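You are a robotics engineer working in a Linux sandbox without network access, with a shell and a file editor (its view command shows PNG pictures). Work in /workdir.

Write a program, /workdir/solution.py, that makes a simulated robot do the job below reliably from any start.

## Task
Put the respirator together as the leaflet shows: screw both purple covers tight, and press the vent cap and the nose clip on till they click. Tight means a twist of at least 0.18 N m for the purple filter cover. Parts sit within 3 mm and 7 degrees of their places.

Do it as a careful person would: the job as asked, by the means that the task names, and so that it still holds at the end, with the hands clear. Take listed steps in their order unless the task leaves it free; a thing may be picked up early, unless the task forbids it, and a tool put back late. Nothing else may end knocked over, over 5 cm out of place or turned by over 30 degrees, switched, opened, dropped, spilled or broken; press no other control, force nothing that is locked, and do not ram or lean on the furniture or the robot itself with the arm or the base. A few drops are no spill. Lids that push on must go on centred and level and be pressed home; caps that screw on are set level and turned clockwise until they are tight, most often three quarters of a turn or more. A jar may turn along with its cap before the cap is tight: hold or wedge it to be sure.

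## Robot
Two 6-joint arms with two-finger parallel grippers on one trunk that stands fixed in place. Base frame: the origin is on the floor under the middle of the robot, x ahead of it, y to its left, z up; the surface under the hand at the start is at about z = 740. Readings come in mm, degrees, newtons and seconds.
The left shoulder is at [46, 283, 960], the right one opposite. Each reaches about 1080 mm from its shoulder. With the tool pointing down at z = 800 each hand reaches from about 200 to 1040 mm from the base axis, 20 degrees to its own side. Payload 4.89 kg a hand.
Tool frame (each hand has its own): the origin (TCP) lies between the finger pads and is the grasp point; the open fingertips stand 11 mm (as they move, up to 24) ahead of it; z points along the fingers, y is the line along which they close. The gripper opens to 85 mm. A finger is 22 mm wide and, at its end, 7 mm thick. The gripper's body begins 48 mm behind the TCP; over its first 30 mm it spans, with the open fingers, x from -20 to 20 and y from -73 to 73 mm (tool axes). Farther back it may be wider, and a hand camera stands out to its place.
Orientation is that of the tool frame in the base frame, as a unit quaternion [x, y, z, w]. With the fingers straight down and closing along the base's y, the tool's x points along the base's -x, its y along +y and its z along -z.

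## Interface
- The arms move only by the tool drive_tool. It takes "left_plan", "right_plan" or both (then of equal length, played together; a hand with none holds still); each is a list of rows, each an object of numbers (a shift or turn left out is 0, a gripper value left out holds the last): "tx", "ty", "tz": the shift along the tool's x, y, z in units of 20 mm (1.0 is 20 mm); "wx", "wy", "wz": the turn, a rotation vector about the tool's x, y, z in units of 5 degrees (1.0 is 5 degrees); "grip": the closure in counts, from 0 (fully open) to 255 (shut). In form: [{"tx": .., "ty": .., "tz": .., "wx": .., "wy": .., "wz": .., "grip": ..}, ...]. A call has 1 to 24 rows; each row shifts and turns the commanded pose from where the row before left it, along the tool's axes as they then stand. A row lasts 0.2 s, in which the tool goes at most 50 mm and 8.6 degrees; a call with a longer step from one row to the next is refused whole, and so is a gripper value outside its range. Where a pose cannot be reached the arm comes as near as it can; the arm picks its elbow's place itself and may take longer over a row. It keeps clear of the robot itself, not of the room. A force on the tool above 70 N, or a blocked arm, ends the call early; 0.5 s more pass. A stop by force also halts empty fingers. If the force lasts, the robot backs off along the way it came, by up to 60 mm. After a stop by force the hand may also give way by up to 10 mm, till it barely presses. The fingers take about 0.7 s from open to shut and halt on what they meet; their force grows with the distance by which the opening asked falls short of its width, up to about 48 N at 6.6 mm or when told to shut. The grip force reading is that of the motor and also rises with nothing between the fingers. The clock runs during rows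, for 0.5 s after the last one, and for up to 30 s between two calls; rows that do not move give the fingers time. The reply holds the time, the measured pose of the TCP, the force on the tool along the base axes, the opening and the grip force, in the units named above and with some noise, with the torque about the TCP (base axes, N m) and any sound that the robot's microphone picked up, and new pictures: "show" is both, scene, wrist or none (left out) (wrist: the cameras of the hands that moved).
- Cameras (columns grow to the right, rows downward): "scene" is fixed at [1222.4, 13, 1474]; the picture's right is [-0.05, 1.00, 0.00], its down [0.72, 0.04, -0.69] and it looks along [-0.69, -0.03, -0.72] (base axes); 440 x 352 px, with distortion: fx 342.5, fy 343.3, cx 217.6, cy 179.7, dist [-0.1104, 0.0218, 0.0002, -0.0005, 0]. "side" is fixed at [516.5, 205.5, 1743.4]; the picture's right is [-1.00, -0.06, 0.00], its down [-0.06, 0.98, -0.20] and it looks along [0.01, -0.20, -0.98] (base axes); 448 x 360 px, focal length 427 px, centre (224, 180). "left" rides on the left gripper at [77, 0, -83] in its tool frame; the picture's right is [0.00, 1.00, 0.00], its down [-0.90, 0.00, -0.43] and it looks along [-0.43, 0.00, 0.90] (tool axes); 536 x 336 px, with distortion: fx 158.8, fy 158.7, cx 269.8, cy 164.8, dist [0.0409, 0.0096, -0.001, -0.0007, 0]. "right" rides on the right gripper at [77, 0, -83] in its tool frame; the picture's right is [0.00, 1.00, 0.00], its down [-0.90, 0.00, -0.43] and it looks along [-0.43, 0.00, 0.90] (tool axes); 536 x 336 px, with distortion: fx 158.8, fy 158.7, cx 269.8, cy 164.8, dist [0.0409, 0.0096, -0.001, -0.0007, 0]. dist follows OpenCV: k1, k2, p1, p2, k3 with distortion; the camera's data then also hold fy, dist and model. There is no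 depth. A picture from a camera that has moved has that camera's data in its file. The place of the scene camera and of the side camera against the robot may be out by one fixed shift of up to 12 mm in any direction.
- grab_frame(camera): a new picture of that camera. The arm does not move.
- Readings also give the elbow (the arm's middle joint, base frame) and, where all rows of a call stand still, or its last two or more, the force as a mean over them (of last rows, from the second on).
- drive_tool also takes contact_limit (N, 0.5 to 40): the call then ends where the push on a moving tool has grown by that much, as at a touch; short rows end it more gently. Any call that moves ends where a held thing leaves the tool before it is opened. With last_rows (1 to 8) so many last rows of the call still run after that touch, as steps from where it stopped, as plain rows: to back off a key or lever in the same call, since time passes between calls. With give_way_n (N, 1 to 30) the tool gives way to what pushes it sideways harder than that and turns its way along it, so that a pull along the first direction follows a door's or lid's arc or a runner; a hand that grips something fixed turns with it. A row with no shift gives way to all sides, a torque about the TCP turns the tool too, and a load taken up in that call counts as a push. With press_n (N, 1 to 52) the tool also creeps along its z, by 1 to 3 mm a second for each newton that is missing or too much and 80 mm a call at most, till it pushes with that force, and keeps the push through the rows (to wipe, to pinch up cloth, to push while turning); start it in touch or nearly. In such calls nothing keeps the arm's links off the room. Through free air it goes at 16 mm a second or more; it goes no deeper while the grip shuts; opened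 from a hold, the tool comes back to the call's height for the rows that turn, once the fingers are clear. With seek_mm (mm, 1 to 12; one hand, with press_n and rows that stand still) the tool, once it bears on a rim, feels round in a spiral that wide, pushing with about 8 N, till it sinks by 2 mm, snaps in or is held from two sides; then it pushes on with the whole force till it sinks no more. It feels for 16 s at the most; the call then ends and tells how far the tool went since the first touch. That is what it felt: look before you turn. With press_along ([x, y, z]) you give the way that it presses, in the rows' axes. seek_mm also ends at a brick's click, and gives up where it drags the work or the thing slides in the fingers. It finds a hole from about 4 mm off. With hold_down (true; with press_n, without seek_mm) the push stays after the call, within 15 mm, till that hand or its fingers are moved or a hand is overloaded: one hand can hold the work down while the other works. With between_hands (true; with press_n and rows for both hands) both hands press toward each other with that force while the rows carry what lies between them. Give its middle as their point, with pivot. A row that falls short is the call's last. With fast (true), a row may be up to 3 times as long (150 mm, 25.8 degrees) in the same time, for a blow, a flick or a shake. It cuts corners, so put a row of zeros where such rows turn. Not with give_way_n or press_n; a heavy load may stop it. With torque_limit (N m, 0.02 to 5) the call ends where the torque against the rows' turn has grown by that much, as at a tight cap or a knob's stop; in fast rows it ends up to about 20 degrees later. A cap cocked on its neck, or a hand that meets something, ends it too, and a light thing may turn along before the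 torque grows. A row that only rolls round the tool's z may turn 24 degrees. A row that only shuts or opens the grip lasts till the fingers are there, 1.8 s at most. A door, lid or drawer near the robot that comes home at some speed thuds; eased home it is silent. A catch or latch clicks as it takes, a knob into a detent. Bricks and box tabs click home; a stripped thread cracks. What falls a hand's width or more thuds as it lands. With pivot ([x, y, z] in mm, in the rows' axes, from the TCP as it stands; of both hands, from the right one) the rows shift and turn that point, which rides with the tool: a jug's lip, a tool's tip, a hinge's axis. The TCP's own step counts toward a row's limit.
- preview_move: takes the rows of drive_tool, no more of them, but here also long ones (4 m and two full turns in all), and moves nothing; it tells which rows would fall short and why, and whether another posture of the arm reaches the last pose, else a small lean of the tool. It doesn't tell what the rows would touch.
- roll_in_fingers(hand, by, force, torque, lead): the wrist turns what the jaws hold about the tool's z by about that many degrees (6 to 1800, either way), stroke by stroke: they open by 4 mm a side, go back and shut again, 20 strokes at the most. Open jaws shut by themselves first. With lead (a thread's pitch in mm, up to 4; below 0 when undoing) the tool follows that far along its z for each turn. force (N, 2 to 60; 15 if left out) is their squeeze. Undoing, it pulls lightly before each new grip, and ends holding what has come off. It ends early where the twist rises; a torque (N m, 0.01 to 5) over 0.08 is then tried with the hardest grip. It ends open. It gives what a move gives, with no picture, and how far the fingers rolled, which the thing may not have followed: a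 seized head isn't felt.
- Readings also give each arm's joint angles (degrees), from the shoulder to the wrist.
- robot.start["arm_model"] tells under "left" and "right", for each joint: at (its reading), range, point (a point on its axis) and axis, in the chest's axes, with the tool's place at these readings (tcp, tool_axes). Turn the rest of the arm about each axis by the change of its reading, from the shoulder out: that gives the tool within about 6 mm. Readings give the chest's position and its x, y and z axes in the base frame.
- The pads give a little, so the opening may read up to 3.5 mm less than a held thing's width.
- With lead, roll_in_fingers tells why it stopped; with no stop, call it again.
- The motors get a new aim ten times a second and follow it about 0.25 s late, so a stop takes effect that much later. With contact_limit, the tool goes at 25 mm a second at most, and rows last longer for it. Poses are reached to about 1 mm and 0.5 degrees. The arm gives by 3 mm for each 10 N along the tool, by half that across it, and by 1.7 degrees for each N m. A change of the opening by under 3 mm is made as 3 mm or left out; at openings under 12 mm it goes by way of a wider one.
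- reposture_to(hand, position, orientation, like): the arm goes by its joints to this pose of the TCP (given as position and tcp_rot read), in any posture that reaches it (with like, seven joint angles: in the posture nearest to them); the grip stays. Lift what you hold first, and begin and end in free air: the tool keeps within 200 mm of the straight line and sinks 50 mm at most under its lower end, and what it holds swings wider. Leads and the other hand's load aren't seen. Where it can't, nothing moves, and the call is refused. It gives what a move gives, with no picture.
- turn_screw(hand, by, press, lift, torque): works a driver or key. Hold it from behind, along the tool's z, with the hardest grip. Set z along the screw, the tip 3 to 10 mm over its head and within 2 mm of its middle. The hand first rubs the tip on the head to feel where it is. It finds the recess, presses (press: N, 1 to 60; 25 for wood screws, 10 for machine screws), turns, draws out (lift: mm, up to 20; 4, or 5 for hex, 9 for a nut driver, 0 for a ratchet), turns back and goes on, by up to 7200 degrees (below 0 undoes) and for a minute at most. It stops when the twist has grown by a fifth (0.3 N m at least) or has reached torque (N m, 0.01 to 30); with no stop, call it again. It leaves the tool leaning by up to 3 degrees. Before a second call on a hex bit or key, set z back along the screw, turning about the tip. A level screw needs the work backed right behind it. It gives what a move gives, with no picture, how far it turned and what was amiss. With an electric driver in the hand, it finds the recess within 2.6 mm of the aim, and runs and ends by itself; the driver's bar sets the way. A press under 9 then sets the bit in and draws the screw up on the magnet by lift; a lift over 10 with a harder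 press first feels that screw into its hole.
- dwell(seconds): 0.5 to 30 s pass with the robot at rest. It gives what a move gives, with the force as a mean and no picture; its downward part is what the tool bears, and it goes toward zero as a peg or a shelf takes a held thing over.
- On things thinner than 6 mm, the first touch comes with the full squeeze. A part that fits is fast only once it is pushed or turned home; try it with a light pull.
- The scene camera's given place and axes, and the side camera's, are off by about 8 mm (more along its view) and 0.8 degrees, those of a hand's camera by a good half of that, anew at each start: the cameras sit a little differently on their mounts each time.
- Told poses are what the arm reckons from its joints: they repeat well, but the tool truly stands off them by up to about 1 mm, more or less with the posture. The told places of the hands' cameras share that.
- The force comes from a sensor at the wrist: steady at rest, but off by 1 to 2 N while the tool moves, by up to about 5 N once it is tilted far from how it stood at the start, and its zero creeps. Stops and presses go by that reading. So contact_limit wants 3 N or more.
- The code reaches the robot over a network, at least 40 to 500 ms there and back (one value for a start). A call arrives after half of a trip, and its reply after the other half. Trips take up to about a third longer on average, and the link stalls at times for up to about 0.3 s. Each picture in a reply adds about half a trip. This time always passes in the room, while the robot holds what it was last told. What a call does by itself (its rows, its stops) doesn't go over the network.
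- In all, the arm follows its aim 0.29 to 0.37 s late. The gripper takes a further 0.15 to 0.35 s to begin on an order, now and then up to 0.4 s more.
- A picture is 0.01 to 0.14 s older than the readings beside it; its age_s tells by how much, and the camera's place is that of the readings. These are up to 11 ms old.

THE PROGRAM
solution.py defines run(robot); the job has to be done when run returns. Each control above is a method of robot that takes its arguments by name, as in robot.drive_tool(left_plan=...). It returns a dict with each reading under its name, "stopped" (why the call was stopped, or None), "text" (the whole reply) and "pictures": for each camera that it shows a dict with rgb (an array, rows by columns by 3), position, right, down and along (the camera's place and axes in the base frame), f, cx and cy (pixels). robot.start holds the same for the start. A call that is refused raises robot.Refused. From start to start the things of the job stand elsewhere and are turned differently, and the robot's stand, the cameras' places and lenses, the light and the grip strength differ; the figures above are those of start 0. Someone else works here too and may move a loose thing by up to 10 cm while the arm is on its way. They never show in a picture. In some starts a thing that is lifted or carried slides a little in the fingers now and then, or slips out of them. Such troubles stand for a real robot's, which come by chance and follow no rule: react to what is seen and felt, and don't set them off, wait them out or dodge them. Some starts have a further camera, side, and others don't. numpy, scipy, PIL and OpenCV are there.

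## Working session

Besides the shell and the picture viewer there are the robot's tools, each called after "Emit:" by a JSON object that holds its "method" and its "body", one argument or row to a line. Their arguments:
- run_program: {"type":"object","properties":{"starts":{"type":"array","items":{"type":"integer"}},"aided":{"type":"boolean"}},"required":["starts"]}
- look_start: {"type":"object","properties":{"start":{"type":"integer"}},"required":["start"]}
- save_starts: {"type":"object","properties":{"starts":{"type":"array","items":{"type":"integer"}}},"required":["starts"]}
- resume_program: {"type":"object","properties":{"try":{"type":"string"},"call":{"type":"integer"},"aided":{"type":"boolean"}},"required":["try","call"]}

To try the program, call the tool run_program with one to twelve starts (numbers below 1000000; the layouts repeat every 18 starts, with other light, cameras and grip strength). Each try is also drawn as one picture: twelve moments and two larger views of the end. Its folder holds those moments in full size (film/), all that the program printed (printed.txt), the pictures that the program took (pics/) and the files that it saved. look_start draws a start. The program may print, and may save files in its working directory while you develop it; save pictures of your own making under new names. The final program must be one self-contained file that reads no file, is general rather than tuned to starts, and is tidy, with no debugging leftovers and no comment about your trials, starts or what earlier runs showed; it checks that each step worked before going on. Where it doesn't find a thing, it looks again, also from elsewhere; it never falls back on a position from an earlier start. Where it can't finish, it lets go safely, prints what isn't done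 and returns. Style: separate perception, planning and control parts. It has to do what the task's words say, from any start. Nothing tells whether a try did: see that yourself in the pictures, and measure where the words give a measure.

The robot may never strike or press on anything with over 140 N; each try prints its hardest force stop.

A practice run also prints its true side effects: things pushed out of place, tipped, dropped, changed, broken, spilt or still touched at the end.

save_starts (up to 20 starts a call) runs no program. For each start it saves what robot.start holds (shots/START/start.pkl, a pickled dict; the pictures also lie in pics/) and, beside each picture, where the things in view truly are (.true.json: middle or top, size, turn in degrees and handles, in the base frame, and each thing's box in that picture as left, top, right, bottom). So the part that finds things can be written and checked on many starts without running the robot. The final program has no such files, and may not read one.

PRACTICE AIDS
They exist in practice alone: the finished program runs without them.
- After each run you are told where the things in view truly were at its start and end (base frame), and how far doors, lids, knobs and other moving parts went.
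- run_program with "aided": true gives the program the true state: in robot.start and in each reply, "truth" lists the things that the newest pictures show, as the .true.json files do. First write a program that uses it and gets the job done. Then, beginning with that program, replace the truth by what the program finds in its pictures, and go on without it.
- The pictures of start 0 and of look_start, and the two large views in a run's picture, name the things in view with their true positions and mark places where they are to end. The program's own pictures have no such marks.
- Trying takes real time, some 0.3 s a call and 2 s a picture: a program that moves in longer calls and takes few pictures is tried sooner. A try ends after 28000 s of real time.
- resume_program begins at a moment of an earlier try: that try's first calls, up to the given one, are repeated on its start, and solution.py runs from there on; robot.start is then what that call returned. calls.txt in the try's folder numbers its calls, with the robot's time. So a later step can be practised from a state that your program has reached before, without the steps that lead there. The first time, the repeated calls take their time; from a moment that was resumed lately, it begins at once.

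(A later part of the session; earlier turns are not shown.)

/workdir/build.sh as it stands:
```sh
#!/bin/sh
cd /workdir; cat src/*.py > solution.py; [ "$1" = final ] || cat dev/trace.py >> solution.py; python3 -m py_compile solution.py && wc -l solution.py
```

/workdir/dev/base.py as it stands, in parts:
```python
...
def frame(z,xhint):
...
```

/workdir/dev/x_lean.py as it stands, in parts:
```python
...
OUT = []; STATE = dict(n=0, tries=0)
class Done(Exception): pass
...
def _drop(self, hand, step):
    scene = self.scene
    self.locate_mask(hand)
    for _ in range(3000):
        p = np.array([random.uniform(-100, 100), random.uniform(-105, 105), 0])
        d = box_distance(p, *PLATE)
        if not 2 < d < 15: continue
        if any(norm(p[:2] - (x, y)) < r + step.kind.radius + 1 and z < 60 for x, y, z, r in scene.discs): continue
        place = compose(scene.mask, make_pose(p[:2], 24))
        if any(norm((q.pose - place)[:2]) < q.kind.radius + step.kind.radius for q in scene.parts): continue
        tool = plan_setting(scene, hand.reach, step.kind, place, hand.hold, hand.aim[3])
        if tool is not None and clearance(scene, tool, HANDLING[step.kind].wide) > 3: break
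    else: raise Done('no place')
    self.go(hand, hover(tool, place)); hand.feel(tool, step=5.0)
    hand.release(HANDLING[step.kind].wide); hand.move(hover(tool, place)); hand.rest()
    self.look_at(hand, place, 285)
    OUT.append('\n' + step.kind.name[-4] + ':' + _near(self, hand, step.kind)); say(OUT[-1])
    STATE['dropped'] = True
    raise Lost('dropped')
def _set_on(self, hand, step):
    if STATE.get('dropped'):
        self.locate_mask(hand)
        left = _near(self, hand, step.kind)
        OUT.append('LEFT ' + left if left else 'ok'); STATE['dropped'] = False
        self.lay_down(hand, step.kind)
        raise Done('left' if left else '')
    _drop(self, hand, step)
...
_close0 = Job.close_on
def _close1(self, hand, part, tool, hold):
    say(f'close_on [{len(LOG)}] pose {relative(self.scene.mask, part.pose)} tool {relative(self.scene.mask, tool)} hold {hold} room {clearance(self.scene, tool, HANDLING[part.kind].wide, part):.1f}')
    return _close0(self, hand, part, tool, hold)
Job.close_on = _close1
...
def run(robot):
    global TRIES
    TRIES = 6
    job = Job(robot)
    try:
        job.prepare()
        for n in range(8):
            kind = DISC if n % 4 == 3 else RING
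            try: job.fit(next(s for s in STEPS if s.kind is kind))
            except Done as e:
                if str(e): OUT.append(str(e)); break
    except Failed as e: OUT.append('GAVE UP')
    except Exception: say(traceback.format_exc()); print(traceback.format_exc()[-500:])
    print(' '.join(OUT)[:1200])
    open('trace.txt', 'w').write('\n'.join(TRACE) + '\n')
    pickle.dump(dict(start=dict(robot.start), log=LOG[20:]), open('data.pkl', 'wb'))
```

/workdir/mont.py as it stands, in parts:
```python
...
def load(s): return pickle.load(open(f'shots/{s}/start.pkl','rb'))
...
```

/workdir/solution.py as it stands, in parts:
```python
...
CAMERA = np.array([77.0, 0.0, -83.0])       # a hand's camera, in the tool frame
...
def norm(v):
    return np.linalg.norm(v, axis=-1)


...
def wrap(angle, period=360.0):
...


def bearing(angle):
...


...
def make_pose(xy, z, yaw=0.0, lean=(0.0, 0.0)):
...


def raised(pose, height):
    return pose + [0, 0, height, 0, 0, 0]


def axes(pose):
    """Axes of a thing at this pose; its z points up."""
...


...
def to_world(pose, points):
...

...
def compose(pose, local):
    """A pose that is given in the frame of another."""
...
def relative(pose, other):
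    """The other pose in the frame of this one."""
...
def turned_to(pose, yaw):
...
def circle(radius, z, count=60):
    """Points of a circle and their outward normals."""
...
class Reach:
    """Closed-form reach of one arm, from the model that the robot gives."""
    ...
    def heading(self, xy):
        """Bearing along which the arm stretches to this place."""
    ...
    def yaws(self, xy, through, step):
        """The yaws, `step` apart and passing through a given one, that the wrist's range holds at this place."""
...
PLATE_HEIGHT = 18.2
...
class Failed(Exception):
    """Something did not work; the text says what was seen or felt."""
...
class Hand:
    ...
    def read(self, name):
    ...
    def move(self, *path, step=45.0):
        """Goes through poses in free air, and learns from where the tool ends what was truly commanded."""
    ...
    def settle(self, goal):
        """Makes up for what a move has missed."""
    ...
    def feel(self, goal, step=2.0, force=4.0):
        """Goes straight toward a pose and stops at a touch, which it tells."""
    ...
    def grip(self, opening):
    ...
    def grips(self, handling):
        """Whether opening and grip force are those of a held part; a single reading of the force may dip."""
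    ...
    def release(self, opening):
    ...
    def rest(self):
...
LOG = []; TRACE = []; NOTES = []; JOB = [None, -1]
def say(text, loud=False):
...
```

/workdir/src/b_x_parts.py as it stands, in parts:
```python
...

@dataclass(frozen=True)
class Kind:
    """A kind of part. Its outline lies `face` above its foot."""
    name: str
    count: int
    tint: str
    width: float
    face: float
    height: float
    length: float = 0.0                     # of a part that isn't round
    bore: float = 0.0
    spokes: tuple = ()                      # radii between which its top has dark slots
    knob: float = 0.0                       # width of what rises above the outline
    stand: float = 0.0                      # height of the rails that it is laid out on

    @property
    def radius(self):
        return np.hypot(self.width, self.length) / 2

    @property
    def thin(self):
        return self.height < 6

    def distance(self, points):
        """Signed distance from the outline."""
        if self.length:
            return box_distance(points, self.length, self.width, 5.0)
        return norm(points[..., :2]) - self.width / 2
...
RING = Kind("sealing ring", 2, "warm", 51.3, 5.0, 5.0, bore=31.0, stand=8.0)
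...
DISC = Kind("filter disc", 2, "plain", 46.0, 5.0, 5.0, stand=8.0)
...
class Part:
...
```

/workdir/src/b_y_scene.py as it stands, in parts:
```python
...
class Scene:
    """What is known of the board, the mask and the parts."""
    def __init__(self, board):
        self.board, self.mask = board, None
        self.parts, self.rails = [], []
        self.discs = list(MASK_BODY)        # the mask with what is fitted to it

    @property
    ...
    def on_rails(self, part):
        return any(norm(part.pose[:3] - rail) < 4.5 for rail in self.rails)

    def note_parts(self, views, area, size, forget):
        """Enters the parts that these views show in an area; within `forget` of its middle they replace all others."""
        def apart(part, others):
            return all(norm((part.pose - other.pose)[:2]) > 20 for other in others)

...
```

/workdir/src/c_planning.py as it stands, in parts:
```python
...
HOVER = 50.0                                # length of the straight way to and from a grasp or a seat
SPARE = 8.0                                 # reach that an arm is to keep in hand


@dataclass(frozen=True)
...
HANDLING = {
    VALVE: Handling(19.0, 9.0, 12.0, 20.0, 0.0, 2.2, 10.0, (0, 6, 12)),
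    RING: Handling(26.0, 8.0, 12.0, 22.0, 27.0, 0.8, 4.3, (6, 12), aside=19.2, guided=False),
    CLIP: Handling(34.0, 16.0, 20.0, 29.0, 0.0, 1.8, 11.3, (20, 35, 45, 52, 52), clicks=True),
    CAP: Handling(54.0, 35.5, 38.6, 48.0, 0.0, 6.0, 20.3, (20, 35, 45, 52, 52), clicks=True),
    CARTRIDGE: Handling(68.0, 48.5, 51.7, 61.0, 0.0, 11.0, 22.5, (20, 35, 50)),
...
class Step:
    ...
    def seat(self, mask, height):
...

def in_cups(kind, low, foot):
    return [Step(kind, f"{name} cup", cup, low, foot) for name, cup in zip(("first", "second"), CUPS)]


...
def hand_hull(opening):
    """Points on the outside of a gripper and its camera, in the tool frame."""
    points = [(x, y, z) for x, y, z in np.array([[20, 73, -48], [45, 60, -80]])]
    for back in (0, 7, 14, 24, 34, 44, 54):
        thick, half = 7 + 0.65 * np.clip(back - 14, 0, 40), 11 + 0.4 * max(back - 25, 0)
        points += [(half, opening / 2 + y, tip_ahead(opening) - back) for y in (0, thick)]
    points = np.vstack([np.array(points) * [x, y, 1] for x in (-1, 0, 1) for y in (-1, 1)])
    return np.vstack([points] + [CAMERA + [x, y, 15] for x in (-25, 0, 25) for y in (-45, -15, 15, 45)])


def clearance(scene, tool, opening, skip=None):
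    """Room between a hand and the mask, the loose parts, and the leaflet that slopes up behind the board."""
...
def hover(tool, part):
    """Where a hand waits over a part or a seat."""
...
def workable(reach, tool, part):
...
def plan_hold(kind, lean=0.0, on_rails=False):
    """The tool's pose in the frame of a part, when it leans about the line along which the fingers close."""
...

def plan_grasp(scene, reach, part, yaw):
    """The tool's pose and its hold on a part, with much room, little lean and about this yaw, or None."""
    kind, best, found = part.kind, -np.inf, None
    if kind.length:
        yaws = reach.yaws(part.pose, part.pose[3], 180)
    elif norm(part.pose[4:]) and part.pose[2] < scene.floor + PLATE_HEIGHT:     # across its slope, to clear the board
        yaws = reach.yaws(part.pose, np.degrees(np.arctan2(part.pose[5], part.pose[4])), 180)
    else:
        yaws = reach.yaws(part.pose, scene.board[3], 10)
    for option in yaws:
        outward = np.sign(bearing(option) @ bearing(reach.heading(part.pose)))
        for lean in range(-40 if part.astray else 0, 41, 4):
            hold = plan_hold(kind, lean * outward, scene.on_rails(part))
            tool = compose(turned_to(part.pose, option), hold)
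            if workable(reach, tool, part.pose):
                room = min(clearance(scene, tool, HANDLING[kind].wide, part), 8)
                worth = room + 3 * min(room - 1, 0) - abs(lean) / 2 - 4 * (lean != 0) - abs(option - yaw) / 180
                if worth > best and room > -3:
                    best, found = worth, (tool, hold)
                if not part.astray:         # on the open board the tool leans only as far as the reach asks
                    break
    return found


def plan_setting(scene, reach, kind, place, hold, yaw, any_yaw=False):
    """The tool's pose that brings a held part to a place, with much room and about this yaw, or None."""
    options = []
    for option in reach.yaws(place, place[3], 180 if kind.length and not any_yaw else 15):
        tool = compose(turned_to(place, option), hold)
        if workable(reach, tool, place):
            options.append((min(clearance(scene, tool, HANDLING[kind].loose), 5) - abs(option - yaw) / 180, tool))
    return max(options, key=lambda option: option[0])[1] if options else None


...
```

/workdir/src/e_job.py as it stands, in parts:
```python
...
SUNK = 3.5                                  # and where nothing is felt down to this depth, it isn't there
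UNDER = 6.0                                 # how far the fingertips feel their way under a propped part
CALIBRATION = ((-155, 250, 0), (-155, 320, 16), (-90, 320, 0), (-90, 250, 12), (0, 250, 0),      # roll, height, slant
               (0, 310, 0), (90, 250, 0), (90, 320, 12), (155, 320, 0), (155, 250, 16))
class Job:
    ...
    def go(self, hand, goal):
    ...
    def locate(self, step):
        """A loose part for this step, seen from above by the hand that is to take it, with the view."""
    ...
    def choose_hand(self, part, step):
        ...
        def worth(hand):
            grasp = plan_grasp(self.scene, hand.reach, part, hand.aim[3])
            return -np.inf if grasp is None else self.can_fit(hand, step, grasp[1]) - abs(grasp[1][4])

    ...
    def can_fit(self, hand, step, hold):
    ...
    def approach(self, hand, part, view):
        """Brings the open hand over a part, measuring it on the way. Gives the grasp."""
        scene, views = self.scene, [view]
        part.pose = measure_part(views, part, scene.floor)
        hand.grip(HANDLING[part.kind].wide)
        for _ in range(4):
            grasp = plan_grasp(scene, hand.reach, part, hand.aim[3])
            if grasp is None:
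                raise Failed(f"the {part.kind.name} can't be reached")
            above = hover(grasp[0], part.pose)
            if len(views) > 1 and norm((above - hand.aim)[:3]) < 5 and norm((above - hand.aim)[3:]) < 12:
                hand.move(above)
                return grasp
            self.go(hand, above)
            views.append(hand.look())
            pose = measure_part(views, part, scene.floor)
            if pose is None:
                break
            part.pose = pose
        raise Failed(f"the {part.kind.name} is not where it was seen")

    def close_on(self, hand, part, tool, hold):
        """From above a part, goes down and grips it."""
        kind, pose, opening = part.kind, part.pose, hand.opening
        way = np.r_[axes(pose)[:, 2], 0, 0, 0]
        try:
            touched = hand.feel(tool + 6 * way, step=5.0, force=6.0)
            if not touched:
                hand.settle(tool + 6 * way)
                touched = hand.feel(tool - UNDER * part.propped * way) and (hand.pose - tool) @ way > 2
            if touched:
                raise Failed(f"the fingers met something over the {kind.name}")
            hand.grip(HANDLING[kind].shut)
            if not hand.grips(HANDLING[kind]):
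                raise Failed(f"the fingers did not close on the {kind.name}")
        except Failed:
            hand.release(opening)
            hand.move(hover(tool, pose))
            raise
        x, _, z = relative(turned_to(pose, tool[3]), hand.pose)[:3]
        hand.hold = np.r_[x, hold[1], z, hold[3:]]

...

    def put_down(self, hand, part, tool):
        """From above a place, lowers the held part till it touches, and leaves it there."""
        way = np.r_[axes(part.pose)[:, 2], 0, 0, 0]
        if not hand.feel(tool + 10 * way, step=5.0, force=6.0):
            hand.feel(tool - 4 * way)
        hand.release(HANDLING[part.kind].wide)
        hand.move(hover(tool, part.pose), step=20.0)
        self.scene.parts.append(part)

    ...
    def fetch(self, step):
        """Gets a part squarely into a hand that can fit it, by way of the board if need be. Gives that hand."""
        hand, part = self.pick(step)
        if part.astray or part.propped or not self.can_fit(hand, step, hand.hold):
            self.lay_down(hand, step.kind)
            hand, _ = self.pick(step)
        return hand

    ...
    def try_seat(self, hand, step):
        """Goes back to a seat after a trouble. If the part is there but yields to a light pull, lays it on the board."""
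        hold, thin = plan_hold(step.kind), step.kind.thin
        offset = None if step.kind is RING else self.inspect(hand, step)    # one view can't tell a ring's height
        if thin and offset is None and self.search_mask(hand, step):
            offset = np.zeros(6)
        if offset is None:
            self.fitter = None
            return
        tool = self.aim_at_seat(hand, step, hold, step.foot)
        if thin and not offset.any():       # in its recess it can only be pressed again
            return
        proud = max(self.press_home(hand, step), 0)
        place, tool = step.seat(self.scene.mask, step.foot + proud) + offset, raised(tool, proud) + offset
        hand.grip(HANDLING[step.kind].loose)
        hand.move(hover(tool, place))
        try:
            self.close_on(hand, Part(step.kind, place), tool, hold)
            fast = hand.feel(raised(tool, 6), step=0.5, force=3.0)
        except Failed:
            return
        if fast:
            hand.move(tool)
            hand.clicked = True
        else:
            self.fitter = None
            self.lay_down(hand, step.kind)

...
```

View /workdir/view/a.png

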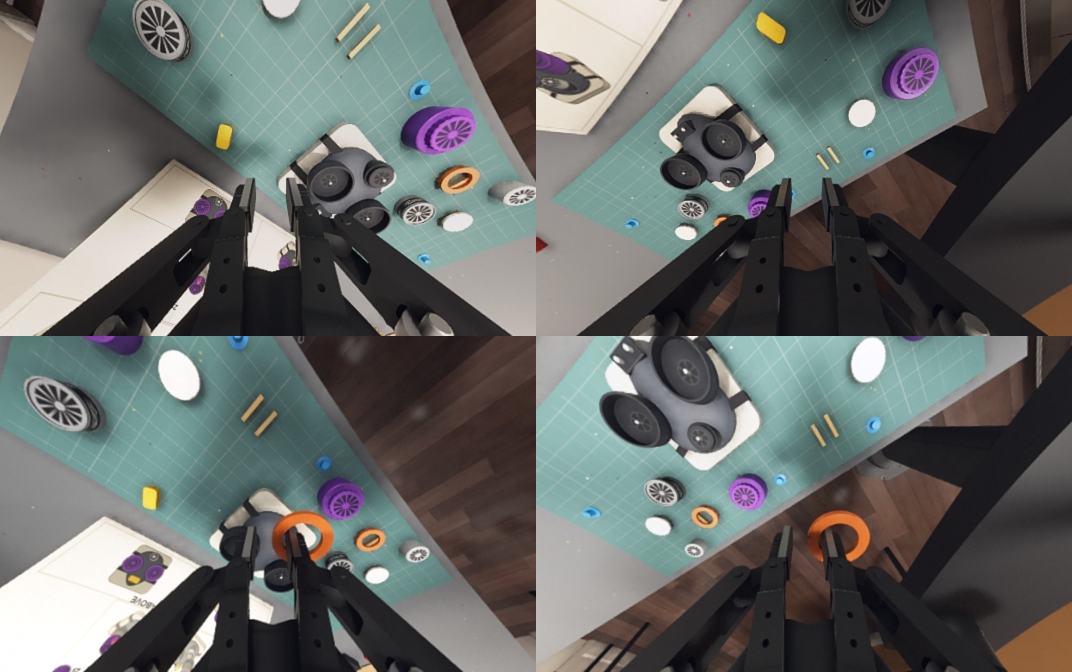

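```bash
cd /workdir && python3 - <<'E'
def sub(p, old, new):
    s=open(p).read(); assert s.count(old)==1,(p,old); open(p,'w').write(s.replace(old,new))
sub('src/b_x_parts.py','''
    @property
    def propped(self):
        return self.kind.thin and self.pose[4:].any()
''','')
sub('src/b_y_scene.py','''        return any(norm(part.pose[:3] - rail) < 4.5 for rail in self.rails)
''','''        return any(norm(part.pose[:3] - rail) < 4.5 for rail in self.rails)

    def propped(self, part):
        """Whether a thin part rests on something other than the board or its rails."""
        return part.kind.thin and (part.pose[4:].any() or part.pose[2] > self.floor + 2 and not self.on_rails(part))
''')
P='src/c_planning.py'
sub(P,'''    """Points on the outside of a gripper and its camera, in the tool frame."""''','''    """Points on the outside of a gripper, its camera and the wrist, in the tool frame."""''')
sub(P,'''    return np.vstack([points] + [CAMERA + [x, y, 15] for x in (-25, 0, 25) for y in (-45, -15, 15, 45)])''',
'''    camera = [CAMERA + [x, y, 15] for x in (-25, 0, 25) for y in (-45, -15, 15, 45)]
    return np.vstack([points, camera, circle(150, -250, 16)[0]])''')
s=open(P).read()
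a=s.index('def plan_grasp'); b=s.index('def plan_setting')
s=s[:a]+'''def ways_to_grip(scene, reach, part):
    """A part's pose, turned to each yaw at which it may be gripped."""
    kind, pose = part.kind, part.pose
    if kind.length:
        return [turned_to(pose, yaw) for yaw in reach.yaws(pose, pose[3], 180)]
    if not pose[4:].any() or pose[2] > scene.floor + PLATE_HEIGHT:
        return [turned_to(pose, yaw) for yaw in reach.yaws(pose, scene.board[3], 10)]
    uphill = np.degrees(np.arctan2(pose[5], pose[4]))
    ways = [turned_to(pose, yaw) for yaw in reach.yaws(pose, uphill, 180)]      # across its slope, to clear the board
    if kind.bore:                           # an upright tool meets the high side of a ring like that of a level one
        wall = np.array([0, HANDLING[kind].aside, kind.face / 2])
        for yaw in reach.yaws(pose, uphill - 90, 20)[[-1, 0, 1]]:
            place = to_world(turned_to(pose, yaw), wall)
            ways.append(compose(make_pose(place, place[2], yaw), make_pose(-wall, -wall[2])))
    return ways


def plan_grasp(scene, reach, part, yaw):
    """A grasp with much room, little lean and about this yaw, or None."""
    kind, best, found = part.kind, -np.inf, None
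    for pose in ways_to_grip(scene, reach, part):
        outward = np.sign(bearing(pose[3]) @ bearing(reach.heading(pose)))
        for lean in range(-40 if part.astray else 0, 41, 4):
            grasp = Grasp(kind, pose, plan_hold(kind, lean * outward, scene.on_rails(part)), UNDER * scene.propped(part))
            if workable(reach, grasp.tool, pose):
                room = min(clearance(scene, grasp.tool, HANDLING[kind].wide, part), 8)
                worth = room + 3 * min(room - 1, 0) - abs(lean) / 2 - 4 * (lean != 0) - abs(pose[3] - yaw) / 180
                if worth > best and room > -3:
                    best, found = worth, grasp
                if not part.astray:         # on the open board the tool leans only as far as the reach asks
                    break
    return found


'''+s[b:]
open(P,'w').write(s)
sub(P,'''SPARE = 8.0                                 # reach that an arm is to keep in hand
''','''SPARE = 8.0                                 # reach that an arm is to keep in hand
UNDER = 6.0                                 # how much deeper the fingers feel their way at a propped part
''')
sub(P,'''def in_cups(kind, low, foot):''','''@dataclass(frozen=True)
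class Grasp:
    """A way to take a part that lies at `pose`; `hold` is the tool's pose in that frame."""
    kind: Kind
    pose: np.ndarray
    hold: np.ndarray
    deeper: float = 0.0

    @property
    def tool(self):
        return compose(self.pose, self.hold)

    @property
    def above(self):
        return hover(self.tool, self.pose)


def in_cups(kind, low, foot):''')
J='src/e_job.py'
sub(J,'''UNDER = 6.0                                 # how far the fingertips feel their way under a propped part
''','')
sub(J,'self.can_fit(hand, step, grasp[1]) - abs(grasp[1][4])','self.can_fit(hand, step, grasp.hold) - abs(grasp.hold[4])')
sub(J,'''            above = hover(grasp[0], part.pose)
            if len(views) > 1 and norm((above - hand.aim)[:3]) < 5 and norm((above - hand.aim)[3:]) < 12:
                hand.move(above)
                return grasp
            self.go(hand, above)
''','''            rest = grasp.above - hand.aim
            if len(views) > 1 and norm(rest[:3]) < 5 and norm(rest[3:]) < 12:
                hand.move(grasp.above)
                return grasp
            self.go(hand, grasp.above)
''')
s=open(J).read()
a=s.index('    def close_on'); b=s.index('    def put_down')
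s=s[:a]+'''    def close_on(self, hand, grasp):
        """From above a part, goes down and grips it."""
        kind, tool, opening = grasp.kind, grasp.tool, hand.opening
        way = np.r_[axes(grasp.pose)[:, 2], 0, 0, 0]
        try:
            touched = hand.feel(tool + 6 * way, step=5.0, force=6.0)
            if not touched:
                hand.settle(tool + 6 * way)
                touched = hand.feel(tool - grasp.deeper * way) and (hand.pose - tool) @ way > 2
            if touched:
                raise Failed(f"the fingers met something over the {kind.name}")
            hand.grip(HANDLING[kind].shut)
            if not hand.grips(HANDLING[kind]):
                raise Failed(f"the fingers did not close on the {kind.name}")
        except Failed:
            hand.release(opening)
            hand.move(grasp.above)
            raise
        x, _, z = relative(grasp.pose, hand.pose)[:3]
        hand.hold = np.r_[x, grasp.hold[1], z, grasp.hold[3:]]

    def pick(self, step):
        """Takes a loose part for this step. Gives the hand, and whether the part lay squarely."""
        hand, part, view = self.locate(step)
        part.score /= 2
        grasp = self.approach(hand, part, view)
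        self.close_on(hand, grasp)
        self.scene.parts.remove(part)
        hand.move(grasp.above, step=20.0)
        if not hand.grips(HANDLING[part.kind]):
            self.put_down(hand, Part(part.kind, grasp.pose, part.score), grasp.tool)
            raise Failed(f"the {part.kind.name} is not held well")
        return hand, not (part.astray or grasp.deeper)

'''+s[b:]
open(J,'w').write(s)
sub(J,'''        hand, part = self.pick(step)
        if part.astray or part.propped or not self.can_fit(hand, step, hand.hold):''','''        hand, square = self.pick(step)
        if not (square and self.can_fit(hand, step, hand.hold)):''')
sub(J,'''        place, tool = step.seat(self.scene.mask, step.foot + proud) + offset, raised(tool, proud) + offset
        hand.grip(HANDLING[step.kind].loose)
        hand.move(hover(tool, place))
        try:
            self.close_on(hand, Part(step.kind, place), tool, hold)
            fast = hand.feel(raised(tool, 6), step=0.5, force=3.0)
        except Failed:
            return
        if fast:
            hand.move(tool)
''','''        grasp = Grasp(step.kind, turned_to(step.seat(self.scene.mask, step.foot + proud) + offset, tool[3]), hold)
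        hand.grip(HANDLING[step.kind].loose)
        hand.move(grasp.above)
        try:
            self.close_on(hand, grasp)
            fast = hand.feel(raised(grasp.tool, 6), step=0.5, force=3.0)
        except Failed:
            return
        if fast:
            hand.move(grasp.tool)
''')
X='dev/x_lean.py'
sub(X,'''def _close1(self, hand, part, tool, hold):
    say(f'close_on [{len(LOG)}] pose {relative(self.scene.mask, part.pose)} tool {relative(self.scene.mask, tool)} hold {hold} room {clearance(self.scene, tool, HANDLING[part.kind].wide, part):.1f}')
    return _close0(self, hand, part, tool, hold)''','''def _close1(self, hand, g):
    say(f'close_on [{len(LOG)}] pose {relative(self.scene.mask, g.pose)} tool {relative(self.scene.mask, g.tool)} hold {g.hold} deeper {g.deeper}')
    if g.deeper: OUT.append(('T' if g.pose[4:].any() else 'U') + '%d' % g.hold[4])
    return _close0(self, hand, g)
_put0 = Job.put_down
def _put1(self, hand, part, tool):
    z = hand.hold[2]
    _put0(self, hand, part, tool)
    ts = [t['centre'] for t in self.robot.grab_frame(camera=hand.side)['truth'] if t['name'].startswith('orange')]
    if any(norm(np.array(c) - hand.pose[:3]) < 45 for c in ts): OUT.append(f'STUCK{z:.1f}'); say(OUT[-1]); raise Done('stuck')
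Job.put_down = _put1''')
sub(X,'kind = DISC if n % 4 == 3 else RING','kind = RING')
sub(X,'''        if not 2 < d < 15: continue''','''        if not 0 < d < 13 or STATE['n'] % 2 and min(abs(p[:2])) < 62: continue''')
sub(X,'''    STATE['dropped'] = True
''','''    STATE['dropped'] = True; STATE['n'] += 1
''')
E
./build.sh; cat dev/x_lean.py >> solution.py; python3 -m py_compile solution.py; awk 'length>122' src/*.py
```

```text
1535 solution.py
```

Emit:
{"method": "run_program", "body": {
  "starts": [3007,3013,2004,4009],
  "aided": true
}}

```text
start 3007: the program ran to its end; ended at 586 s after 343 calls; force stops 0; side effects: none; picture: runs/048_start3007/film.png
truly, at the start (base frame, mm): respirator mask middle [783.0, -42.0, 789.0], turned -115.0 degrees; blue valve disc middle [895.0, 31.0, 754.0], turned -107.0 degrees; blue valve disc middle [454.0, -58.0, 751.0], turned 72.0 degrees; blue valve disc middle [438.0, -153.0, 754.0], turned -154.0 degrees; orange sealing ring middle [755.0, 136.0, 759.0], turned -135.0 degrees; grey filter cartridge middle [639.0, -165.0, 762.0], turned -119.0 degrees; white filter disc middle [851.0, 175.0, 759.0], turned -135.0 degrees; orange sealing ring middle [543.0, -76.0, 759.0], turned -135.0 degrees; grey filter cartridge middle [710.0, -229.0, 762.0], turned 120.0 degrees; white filter disc middle [504.0, -172.0, 759.0], turned -135.0 degrees; purple filter cover middle [890.0, 259.0, 769.0], turned 175.0 degrees; purple filter cover middle [550.0, -320.0, 769.0], turned 10.0 degrees; silver vent cap middle [1018.0, 54.0, 759.0], turned -17.0 degrees; yellow nose clip middle [651.0, 47.0, 755.0], turned -62.0 degrees; leaflet middle [906.0, -268.0, 873.0], turned -134.0 degrees; teal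 project board middle [716.0, -37.0, 748.0], turned -135.0 degrees
truly, at the end (base frame, mm): respirator mask middle [783.0, -42.0, 789.0], turned -115.0 degrees; blue valve disc middle [895.0, 31.0, 754.0], turned -107.0 degrees; blue valve disc middle [454.0, -58.0, 751.0], turned 72.0 degrees; blue valve disc middle [438.0, -153.0, 754.0], turned -154.0 degrees; orange sealing ring middle [529.0, -233.0, 751.0], turned -100.0 degrees; grey filter cartridge middle [639.0, -165.0, 762.0], turned -119.0 degrees; white filter disc middle [851.0, 175.0, 759.0], turned -135.0 degrees; orange sealing ring middle [681.0, -66.0, 766.0], turned -119.0 degrees; grey filter cartridge middle [710.0, -229.0, 762.0], turned 120.0 degrees; white filter disc middle [504.0, -172.0, 759.0], turned -135.0 degrees; purple filter cover middle [890.0, 259.0, 769.0], turned 175.0 degrees; purple filter cover middle [550.0, -320.0, 769.0], turned 10.0 degrees; silver vent cap middle [1018.0, 54.0, 759.0], turned -17.0 degrees; yellow nose clip middle [651.0, 47.0, 755.0], turned -62.0 degrees; teal project board middle [716.0, -37.0, 748.0], turned -135.0 degrees; leaflet middle [906.0, -268.0, 873.0], turned -134.0 degrees

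r:47,-87,17/37 S+ T0 ok !part left the fingers  S- 
r:66,-82,17/35 S+ T0 !fingers met something  66,-82,17/35 S+ T0 !fingers met something  66,-82,17/35 S+ T0 !fingers met something  66,-82,17/35 S+ T0 !fingers met something  66,-82,17/35 GAVE UP

start 3013: the program ran to its end; ended at 494 s after 342 calls; force stops 0; side effects: none; picture: runs/048_start3013/film.png
truly, at the start (base frame, mm): respirator mask middle [681.0, -2.0, 789.0], turned -135.0 degrees; blue valve disc middle [900.0, 237.0, 754.0], turned 41.0 degrees; blue valve disc middle [392.0, -28.0, 754.0], turned -59.0 degrees; blue valve disc middle [539.0, 98.0, 754.0], turned 49.0 degrees; orange sealing ring middle [684.0, 206.0, 759.0], turned -135.0 degrees; grey filter cartridge middle [748.0, 156.0, 762.0], turned 162.0 degrees; white filter disc middle [780.0, 245.0, 759.0], turned -135.0 degrees; orange sealing ring middle [472.0, -6.0, 759.0], turned -135.0 degrees; grey filter cartridge middle [472.0, -239.0, 762.0], turned -146.0 degrees; white filter disc middle [433.0, -101.0, 759.0], turned -135.0 degrees; purple filter cover middle [595.0, 128.0, 769.0], turned -142.0 degrees; purple filter cover middle [382.0, -165.0, 769.0], turned 49.0 degrees; silver vent cap middle [710.0, 296.0, 759.0], turned 133.0 degrees; yellow nose clip middle [598.0, -191.0, 755.0], turned -20.0 degrees; teal project board middle [646.0, 33.0, 748.0], turned -135.0 degrees; leaflet middle [853.0, -197.0, 873.0], turned -132.0 degrees
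truly, at the end (base frame, mm): respirator mask middle [681.0, -2.0, 789.0], turned -135.0 degrees; blue valve disc middle [900.0, 237.0, 754.0], turned 41.0 degrees; blue valve disc middle [392.0, -28.0, 754.0], turned -59.0 degrees; blue valve disc middle [539.0, 98.0, 754.0], turned 49.0 degrees; orange sealing ring middle [684.0, 206.0, 759.0], turned -135.0 degrees; grey filter cartridge middle [748.0, 156.0, 762.0], turned 162.0 degrees; white filter disc middle [780.0, 245.0, 759.0], turned -135.0 degrees; orange sealing ring middle [675.0, 99.0, 766.0], turned 178.0 degrees; grey filter cartridge middle [472.0, -239.0, 762.0], turned -146.0 degrees; white filter disc middle [433.0, -101.0, 759.0], turned -135.0 degrees; purple filter cover middle [595.0, 128.0, 769.0], turned -142.0 degrees; purple filter cover middle [382.0, -165.0, 769.0], turned 49.0 degrees; silver vent cap middle [710.0, 296.0, 759.0], turned 133.0 degrees; yellow nose clip middle [598.0, -191.0, 755.0], turned -20.0 degrees; teal project board middle [646.0, 33.0, 748.0], turned -135.0 degrees; leaflet middle [853.0, -197.0, 873.0], turned -132.0 degrees

r:-84,61,16/32 S+ U0 ok 
r:-68,-81,16/34 S+ T0 !fingers did not close  -69,-78,17/35 S+ T0 !fingers met something  -70,-78,17/35 S+ T0 !fingers did not close  -69,-76,17/37 S+ U0 !fingers met something  -68,-76,17/38 S+ U0 !fingers met something  -68,-75,17/38 GAVE UP

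start 2004: the program ran to its end; ended at 347 s after 249 calls; force stops 0; side effects: none; picture: runs/048_start2004/film.png
truly, at the start (base frame, mm): respirator mask middle [725.0, -64.0, 789.0], turned 50.0 degrees; blue valve disc middle [831.0, 306.0, 754.0], turned -111.0 degrees; blue valve disc middle [542.0, 16.0, 754.0], turned 120.0 degrees; blue valve disc middle [651.0, 109.0, 754.0], turned 66.0 degrees; orange sealing ring middle [720.0, 171.0, 759.0], turned -135.0 degrees; grey filter cartridge middle [901.0, 221.0, 762.0], turned 39.0 degrees; white filter disc middle [815.0, 210.0, 759.0], turned -135.0 degrees; orange sealing ring middle [508.0, -41.0, 759.0], turned -135.0 degrees; grey filter cartridge middle [832.0, 72.0, 762.0], turned 172.0 degrees; white filter disc middle [469.0, -136.0, 759.0], turned -135.0 degrees; purple filter cover middle [972.0, 90.0, 769.0], turned 164.0 degrees; purple filter cover middle [507.0, -264.0, 769.0], turned -153.0 degrees; silver vent cap middle [766.0, 255.0, 759.0], turned 26.0 degrees; yellow nose clip middle [404.0, -184.0, 755.0], turned 130.0 degrees; teal project board middle [681.0, -2.0, 748.0], turned -135.0 degrees; leaflet middle [894.0, -234.0, 873.0], turned -132.0 degrees
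truly, at the end (base frame, mm): respirator mask middle [725.0, -64.0, 789.0], turned 50.0 degrees; blue valve disc middle [831.0, 306.0, 754.0], turned -111.0 degrees; blue valve disc middle [542.0, 16.0, 754.0], turned 120.0 degrees; blue valve disc middle [651.0, 109.0, 754.0], turned 66.0 degrees; orange sealing ring middle [720.0, 171.0, 759.0], turned -135.0 degrees; grey filter cartridge middle [901.0, 221.0, 762.0], turned 39.0 degrees; white filter disc middle [815.0, 210.0, 759.0], turned -135.0 degrees; orange sealing ring middle [823.0, -87.0, 761.0], turned 34.0 degrees; grey filter cartridge middle [832.0, 72.0, 762.0], turned 172.0 degrees; white filter disc middle [469.0, -136.0, 759.0], turned -135.0 degrees; purple filter cover middle [972.0, 90.0, 769.0], turned 164.0 degrees; purple filter cover middle [507.0, -264.0, 769.0], turned -153.0 degrees; silver vent cap middle [766.0, 255.0, 759.0], turned 26.0 degrees; yellow nose clip middle [404.0, -184.0, 755.0], turned 130.0 degrees; leaflet middle [894.0, -234.0, 873.0], turned -132.0 degrees; teal project board middle [681.0, -2.0, 748.0], turned -135.0 degrees

r:44,-90,12/51 S+ U0 !fingers met something  44,-90,12/50 S+ U0 !fingers met something  44,-89,12/50 S+ U0 !fingers met something  45,-90,12/50 S+ U0 !fingers met something  45,-90,12/50 S+ U0 !fingers met something  44,-90,12/50 GAVE UP

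start 4009: the program ran to its end; ended at 1611 s after 820 calls; force stops 0; side effects: none; picture: runs/048_start4009/film.png
truly, at the start (base frame, mm): respirator mask middle [678.0, 103.0, 789.0], turned 135.0 degrees; blue valve disc middle [836.0, 255.0, 754.0], turned 73.0 degrees; blue valve disc middle [648.0, -44.0, 754.0], turned 96.0 degrees; blue valve disc middle [360.0, -8.0, 754.0], turned -164.0 degrees; orange sealing ring middle [684.0, 277.0, 759.0], turned -135.0 degrees; grey filter cartridge middle [504.0, 163.0, 762.0], turned -92.0 degrees; white filter disc middle [780.0, 316.0, 759.0], turned -135.0 degrees; orange sealing ring middle [472.0, 65.0, 759.0], turned -135.0 degrees; grey filter cartridge middle [445.0, -165.0, 762.0], turned -114.0 degrees; white filter disc middle [433.0, -30.0, 759.0], turned -135.0 degrees; purple filter cover middle [945.0, 197.0, 769.0], turned 100.0 degrees; purple filter cover middle [517.0, -73.0, 769.0], turned 52.0 degrees; silver vent cap middle [644.0, 230.0, 759.0], turned -123.0 degrees; yellow nose clip middle [600.0, -6.0, 755.0], turned -168.0 degrees; leaflet middle [837.0, -117.0, 873.0], turned -141.0 degrees; teal project board middle [646.0, 104.0, 748.0], turned -135.0 degrees
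truly, at the end (base frame, mm): respirator mask middle [678.0, 103.0, 789.0], turned 135.0 degrees; blue valve disc middle [836.0, 255.0, 754.0], turned 73.0 degrees; blue valve disc middle [648.0, -44.0, 754.0], turned 97.0 degrees; blue valve disc middle [360.0, -8.0, 754.0], turned -164.0 degrees; orange sealing ring middle [528.0, -166.0, 751.0], turned -126.0 degrees; grey filter cartridge middle [504.0, 163.0, 762.0], turned -92.0 degrees; white filter disc middle [780.0, 316.0, 759.0], turned -135.0 degrees; orange sealing ring middle [575.0, 104.0, 766.0], turned 3.0 degrees; grey filter cartridge middle [445.0, -165.0, 762.0], turned -114.0 degrees; white filter disc middle [433.0, -30.0, 759.0], turned -135.0 degrees; purple filter cover middle [945.0, 197.0, 769.0], turned 100.0 degrees; purple filter cover middle [517.0, -73.0, 769.0], turned 52.0 degrees; silver vent cap middle [644.0, 230.0, 759.0], turned -123.0 degrees; yellow nose clip middle [600.0, -6.0, 755.0], turned -168.0 degrees; leaflet middle [837.0, -117.0, 873.0], turned -141.0 degrees; teal project board middle [646.0, 104.0, 748.0], turned -135.0 degrees

r:53,84,18/38 S- T0 ok 
r:81,65,16/33 S+ !sealing ring can't be  81,65,16/33 S+ U0 ok 
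r:-87,-59,15/31 S+ U0 ok 
r:-73,86,15/30 S+ T0 ok 
r:-87,-56,16/32 S+ U0 ok 
r:-73,83,15/31 S+ U0 ok 
r:79,66,17/36 S+ !sealing ring can't be  79,66,17/36 S+ U0 ok 
r:74,73,17/37 S+ LEFT 74,73,17/37 left
```

```bash
cd /workdir && tail -n 14 runs/048_start4009/trace.txt | cut -c1-200; echo ====; grep -n "search\|close_on.*deeper 6\|touch" runs/048_start3013/trace.txt | tail -n 16 | cut -c1-200; echo ===;  grep -n "search\|close_on.*deeper 6\|touch" runs/048_start2004/trace.txt | head -n 4 | cut -c1-200; cat > /tmp/t.py <<'E'
import pickle,numpy as np
from PIL import Image
W=Image.new('RGB',(536*2,336*2))
for k,(run,i) in enumerate([('2004',-1),('3013',-1),('3007',-1),('2004',-3)]):
    d=pickle.load(open(f'runs/048_start{run}/data.pkl','rb'))
    W.paste(Image.fromarray(d['log'][i]['pic']['rgb']),(536*(k%2),336*(k//2)))
W=W.resize((1400,878),Image.BICUBIC); W.save('view/a.png')
E
python3 /tmp/t.py
```

```text
  !attempt: Lost dropped
search False [ 119.8 -127.6    8.8 -134.7   -0.    -0. ]
   tried seat, fast False
close_on [144] pose [ 119.8 -127.6    8.8   40.3   -0.    -0. ] tool [ 107.4 -112.9   33.8   40.3   -0.    -0. ] hold [ 0.  19.2 25.   0.   0.   0. ] deeper 0.0
[144] t=1545 pick sealing ring left at [683.  258.7 833.  174.8   0.    0.2] hold [-0.2 19.2 25.   0.   0.   0. ] w=12.0 g=17.6
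      feel False [-0.7  0.7 -0.3] F [0.  1.5 0.8]
      feel True [-0.7  0.6  4.9] F [0.2 1.2 1.8]
   laid at [ 528.9 -164.7  749.   180.     0.     0. ]
close_on [146] pose [-84.8 293.8   0.   40.3  -0.   -0. ] tool [-97.2 308.5  25.   40.3  -0.   -0. ] hold [ 0.  19.2 25.   0.   0.   0. ] deeper 0.0
[146] t=1591 pick sealing ring right at [ 527.2 -183.4  824.5  175.    -0.    -0. ] hold [ 0.2 19.2 25.   0.   0.   0. ] w=12.0 g=18.8
      feel False [-0.4 -1.  -0.8] F [0.1 0.7 1.6]
      feel True [-0.3 -0.9  4. ] F [-0.2  0.9  2.8]
   laid at [ 528.9 -164.7  749.   180.     0.     0. ]
  !attempt: Done left
====
13:      touch [0.3 0.  3.5] F [-0.1  0.1 -0.1]
29:search False [ -67.6  -79.4   14.8 -225.2   18.2   28.1]
31:close_on [51] pose [-67.6 -79.4  14.8  57.1  18.2  28.1] tool [-91.2 -80.6  35.7  57.1  18.2  28.1] hold [ 0.  19.2 25.   0.   0.   0. ] deeper 6.0
32:      touch [-0.1  3.8  5.9] F [-0.4 -1.8  1.1]
36:search False [ -68.5  -76.7   14.8 -225.2   22.1   26.2]
38:close_on [57] pose [-68.5 -76.7  14.8  49.9  22.1  26.2] tool [-92.3 -75.1  35.5  49.9  22.1  26.2] hold [ 0.  19.2 25.   0.   0.   0. ] deeper 6.0
39:      touch [0.4 4.9 6.9] F [-0.1 -0.9  0.4]
42:search False [ -68.2  -76.8   15.4 -225.2   21.6   26.1]
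44:close_on [63] pose [-68.2 -76.8  15.4  50.4  21.6  26.1] tool [-91.9 -75.3  36.1  50.4  21.6  26.1] hold [ 0.  19.2 25.   0.   0.   0. ] deeper 6.0
45:      touch [0.3 4.1 6.9] F [-0.3 -0.8  0.4]
49:search False [ -66.9  -74.9   15.6 -225.2   23.6   27.8]
51:close_on [69] pose [-70.2 -78.7  25.8 -60.4  -0.   -0. ] tool [-53.5 -69.2  50.8 -60.4  -0.   -0. ] hold [ 0.  19.2 25.   0.   0.   0. ] deeper 6.0
52:      touch [0.2 0.3 4.9] F [ 0.4 -0.8 -0.8]
55:search False [ -66.7  -74.8   15.6 -225.3   23.4   29.4]
57:close_on [75] pose [-70.  -78.9  26.1 -58.6  -0.   -0. ] tool [-53.6 -68.9  51.1 -58.6  -0.   -0. ] hold [ 0.  19.2 25.   0.   0.   0. ] deeper 6.0
58:      touch [-0.2  0.4  4.5] F [-0.3  0.1 -1.3]
===
10:search False [ 44.9 -87.4  10.6 -50.3  -0.2  51.4]
12:close_on [38] pose [ 44.9 -96.5  24.6   0.2  -0.   -0. ] tool [ 44.8 -77.3  49.6   0.2  -0.   -0. ] hold [ 0.  19.2 25.   0.   0.   0. ] deeper 6.0
13:      touch [ 0.6  0.2 11. ] F [1.2 0.4 0.9]
16:search False [ 45.1 -87.7  10.6 -50.4   0.1  50.8]
```

View /workdir/view/a.png

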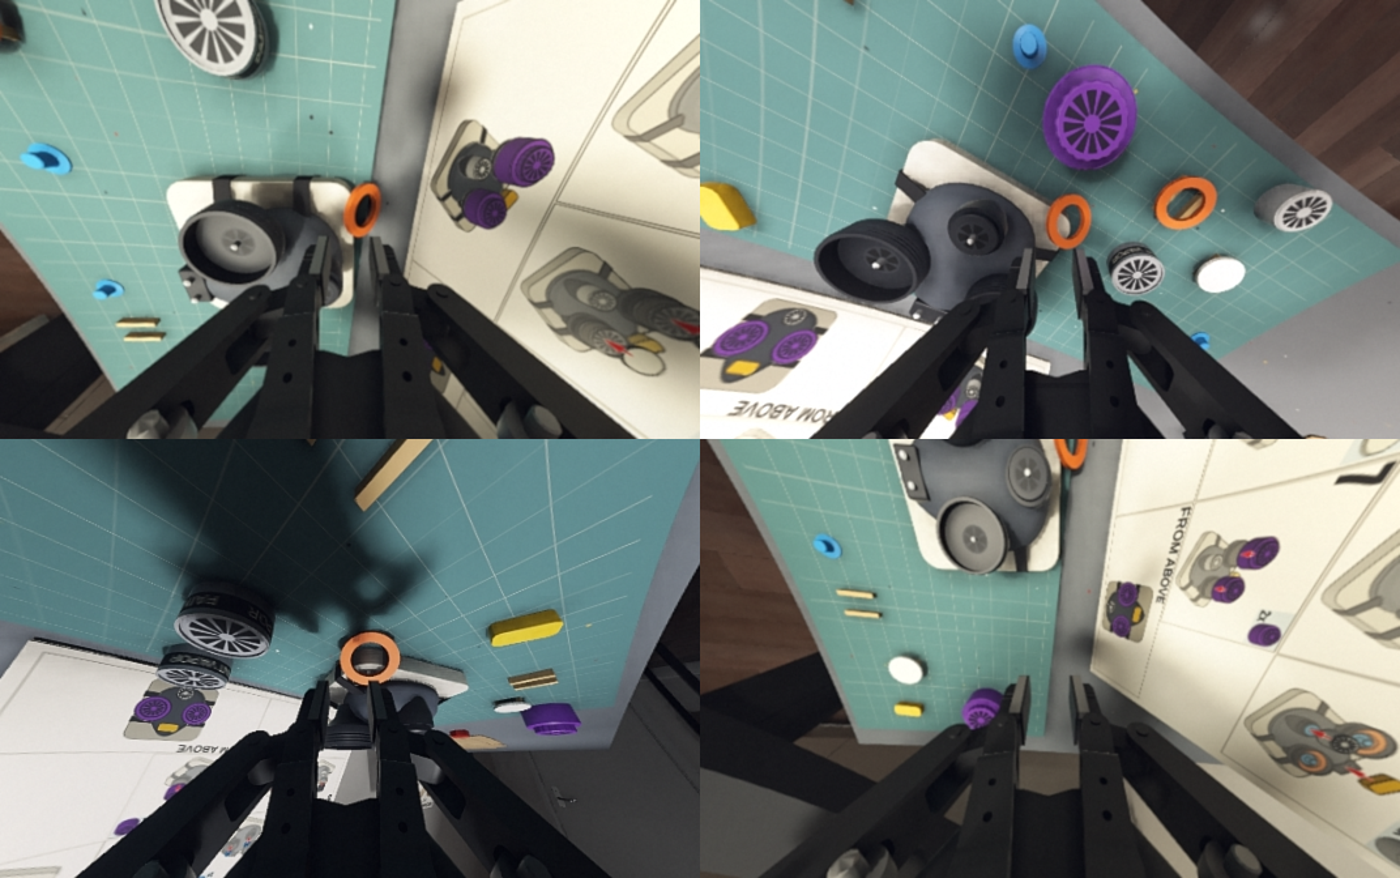

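```bash
cd /workdir && python3 - <<'E'
def sub(p, old, new):
    s=open(p).read(); assert s.count(old)==1,(p,old); open(p,'w').write(s.replace(old,new))
P='src/c_planning.py'
sub(P,'for x in (-1, 0, 1) for y in (-1, 1)])','for x in np.linspace(-1, 1, 7) for y in (-1, 1)])')
sub(P,'''    if kind.bore:                           # an upright tool meets the high side of a ring like that of a level one
''','''    if kind.bore:                           # a ring's high side can be gripped as if the ring leaned less
''')
sub(P,'''            ways.append(compose(make_pose(place, place[2], yaw), make_pose(-wall, -wall[2])))
''','''            ways += [compose(make_pose(place, place[2], yaw, share * pose[4:]), make_pose(-wall, -wall[2]))
                     for share in (0, 0.3, 0.6)]
''')
sub(P,'''    """A grasp with much room, little lean and about this yaw, or None."""''','''    """A grasp with much room, little lean and about this yaw, unlike those tried before; or None."""''')
sub(P,'''            if workable(reach, grasp.tool, pose):
                room = min(clearance(scene, grasp.tool, HANDLING[kind].wide, part), 8)
                worth = room + 3 * min(room - 1, 0) - abs(lean) / 2 - 4 * (lean != 0) - abs(pose[3] - yaw) / 180
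''','''            tool = grasp.tool
            if workable(reach, tool, pose):
                room = min(clearance(scene, tool, HANDLING[kind].wide, part), 8)
                worth = room + 3 * min(room - 1, 0) - abs(lean) / 2 - 4 * (lean != 0) - abs(pose[3] - yaw) / 180
                worth -= 5 * sum(norm(wrap(tool - miss)) < 15 for miss in scene.misses)
''')
sub('src/b_y_scene.py','''        self.parts, self.rails = [], []
''','''        self.parts, self.rails = [], []
        self.misses = []                    # tool poses at which a grasp has failed
''')
sub('src/e_job.py','''        except Failed:
            hand.release(opening)
''','''        except Failed:
            self.scene.misses.append(tool)
            hand.release(opening)
''')
sub('dev/x_lean.py',"""OUT.append(('T' if g.pose[4:].any() else 'U') + '%d' % g.hold[4])""","""OUT.append('L%d,%d' % (norm(g.pose[4:]), g.hold[4]))""")
sub('dev/x_lean.py',"OUT.append('LEFT ' + left if left else 'ok')","left = left if '/0' not in left and '/180' not in left else ''; OUT.append('LEFT ' + left if left else 'ok')")
E
./build.sh; cat dev/x_lean.py >> solution.py; python3 -m py_compile solution.py; awk 'length>122' src/*.py
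cat > /tmp/t.py <<'E'
import sys,pickle,time,numpy as np
src=''.join(open(f'/workdir/src/{n}').read() for n in sorted(__import__('os').listdir('/workdir/src')) if n.endswith('.py'))
import types; S=types.ModuleType('S'); sys.modules['S']=S; exec(src,S.__dict__)
np.set_printoptions(suppress=True,precision=1,linewidth=200)
for run,p in [('3013',[-67.6,-79.4,14.8,-225.2,18.2,28.1]),('3013',[-66.7,-74.8,15.6,-225.3,23.4,29.4]),('2004',[44.9,-87.4,10.6,-50.3,-0.2,51.4]),('3007',[65,-81,15,0,-16,31]),('4009',[80,65,14,0,-33,-6])]:
    d=pickle.load(open(f'runs/048_start{run}/data.pkl','rb')); e=d['log'][-1]
    sc=S.Scene(e['board']); sc.mask=e['mask']
    part=S.Part(S.RING,S.compose(sc.mask,np.array(p,float)),astray=True)
    for side in ('left','right'):
        r=S.Reach(d['start'],side); sc.misses=[]
        for k in range(3):
            t=time.time(); g=S.plan_grasp(sc,r,part,180)
            if g is None: print(run,side,None); break
            print(run,side,k,S.relative(sc.mask,g.tool),g.hold[4],round(S.clearance(sc,g.tool,26),1),round(time.time()-t,2)); sc.misses.append(g.tool)
E
python3 /tmp/t.py
```

```text
1540 solution.py
3013 left 0 [-56.8 -74.8  49.  -52.9   5.5   8.4] 0.0 5.0 0.4
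3013 left 1 [-67.8 -67.7  49.  -12.9   5.5   8.4] 0.0 5.0 0.39
3013 left 2 [-63.8 -73.6  48.6 -32.9  10.9  16.9] 0.0 3.6 0.39
3013 right 0 [-56.8 -74.8  49.  -52.9   5.5   8.4] 0.0 5.0 0.32
3013 right 1 [-67.8 -67.7  49.  -12.9   5.5   8.4] 0.0 5.0 0.32
3013 right 2 [-63.8 -73.6  48.6 -32.9  10.9  16.9] 0.0 3.6 0.32
3013 left 0 [-56.3 -72.3  50.6 -58.5   7.    8.8] 0.0 5.5 0.38
3013 left 1 [-63.5 -70.8  50.1 -38.5  14.   17.6] 0.0 3.4 0.38
3013 left 2 [-69.3 -67.5  49.4 -18.5  14.   17.6] 0.0 2.5 0.39
3013 right 0 [-56.3 -72.3  50.6 -58.5   7.    8.8] 0.0 5.5 0.27
3013 right 1 [-63.5 -70.8  50.1 -38.5  14.   17.6] 0.0 3.4 0.3
3013 right 2 [-69.3 -67.5  49.4 -18.5  14.   17.6] 0.0 2.5 0.36
2004 left 0 [ 44.9 -77.4  49.7   0.2  -0.   -0. ] 0.0 1.4 0.22
2004 left 1 [ 44.9 -77.4  49.7   0.2  -0.   -0. ] 0.0 1.4 0.22
2004 left 2 [ 51.4 -78.1  48.8 -19.8  -0.   -0. ] 0.0 -1.0 0.21
2004 right 0 [ 44.9 -77.4  49.7   0.2  -0.   -0. ] 0.0 1.4 0.32
2004 right 1 [ 44.9 -77.4  49.7   0.2  -0.   -0. ] 0.0 1.4 0.28
2004 right 2 [ 53.  -78.6  49.5 -19.8  -3.8   1.4] -4.0 1.2 0.28
3007 left 0 [ 66.6 -69.7  49.5   7.3  -4.8   9.3] 0.0 5.5 0.43
3007 left 1 [ 54.9 -75.8  49.5  47.3  -4.8   9.3] 0.0 5.5 0.38
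3007 left 2 [ 60.3 -71.9  50.2  27.3  -4.8   9.3] 0.0 5.3 0.41
3007 right 0 [ 66.6 -69.7  49.5   7.3  -4.8   9.3] 0.0 5.5 0.4
3007 right 1 [ 54.9 -75.8  49.5  47.3  -4.8   9.3] 0.0 5.5 0.38
3007 right 2 [ 60.3 -71.9  50.2  27.3  -4.8   9.3] 0.0 5.3 0.42
4009 left 0 [ 65.6  62.4  49.2 100.3  -0.   -0. ] 0.0 7.2 0.41
4009 left 1 [65.4 69.  48.6 80.3 -0.  -0. ] 0.0 6.6 0.42
4009 left 2 [ 73.   70.4  47.2  80.3 -19.8  -3.6] 0.0 2.9 0.42
4009 right 0 [ 65.6  62.4  49.2 100.3  -0.   -0. ] 0.0 7.2 0.37
4009 right 1 [65.4 69.  48.6 80.3 -0.  -0. ] 0.0 6.6 0.34
4009 right 2 [ 73.   70.4  47.2  80.3 -19.8  -3.6] 0.0 2.9 0.39
```

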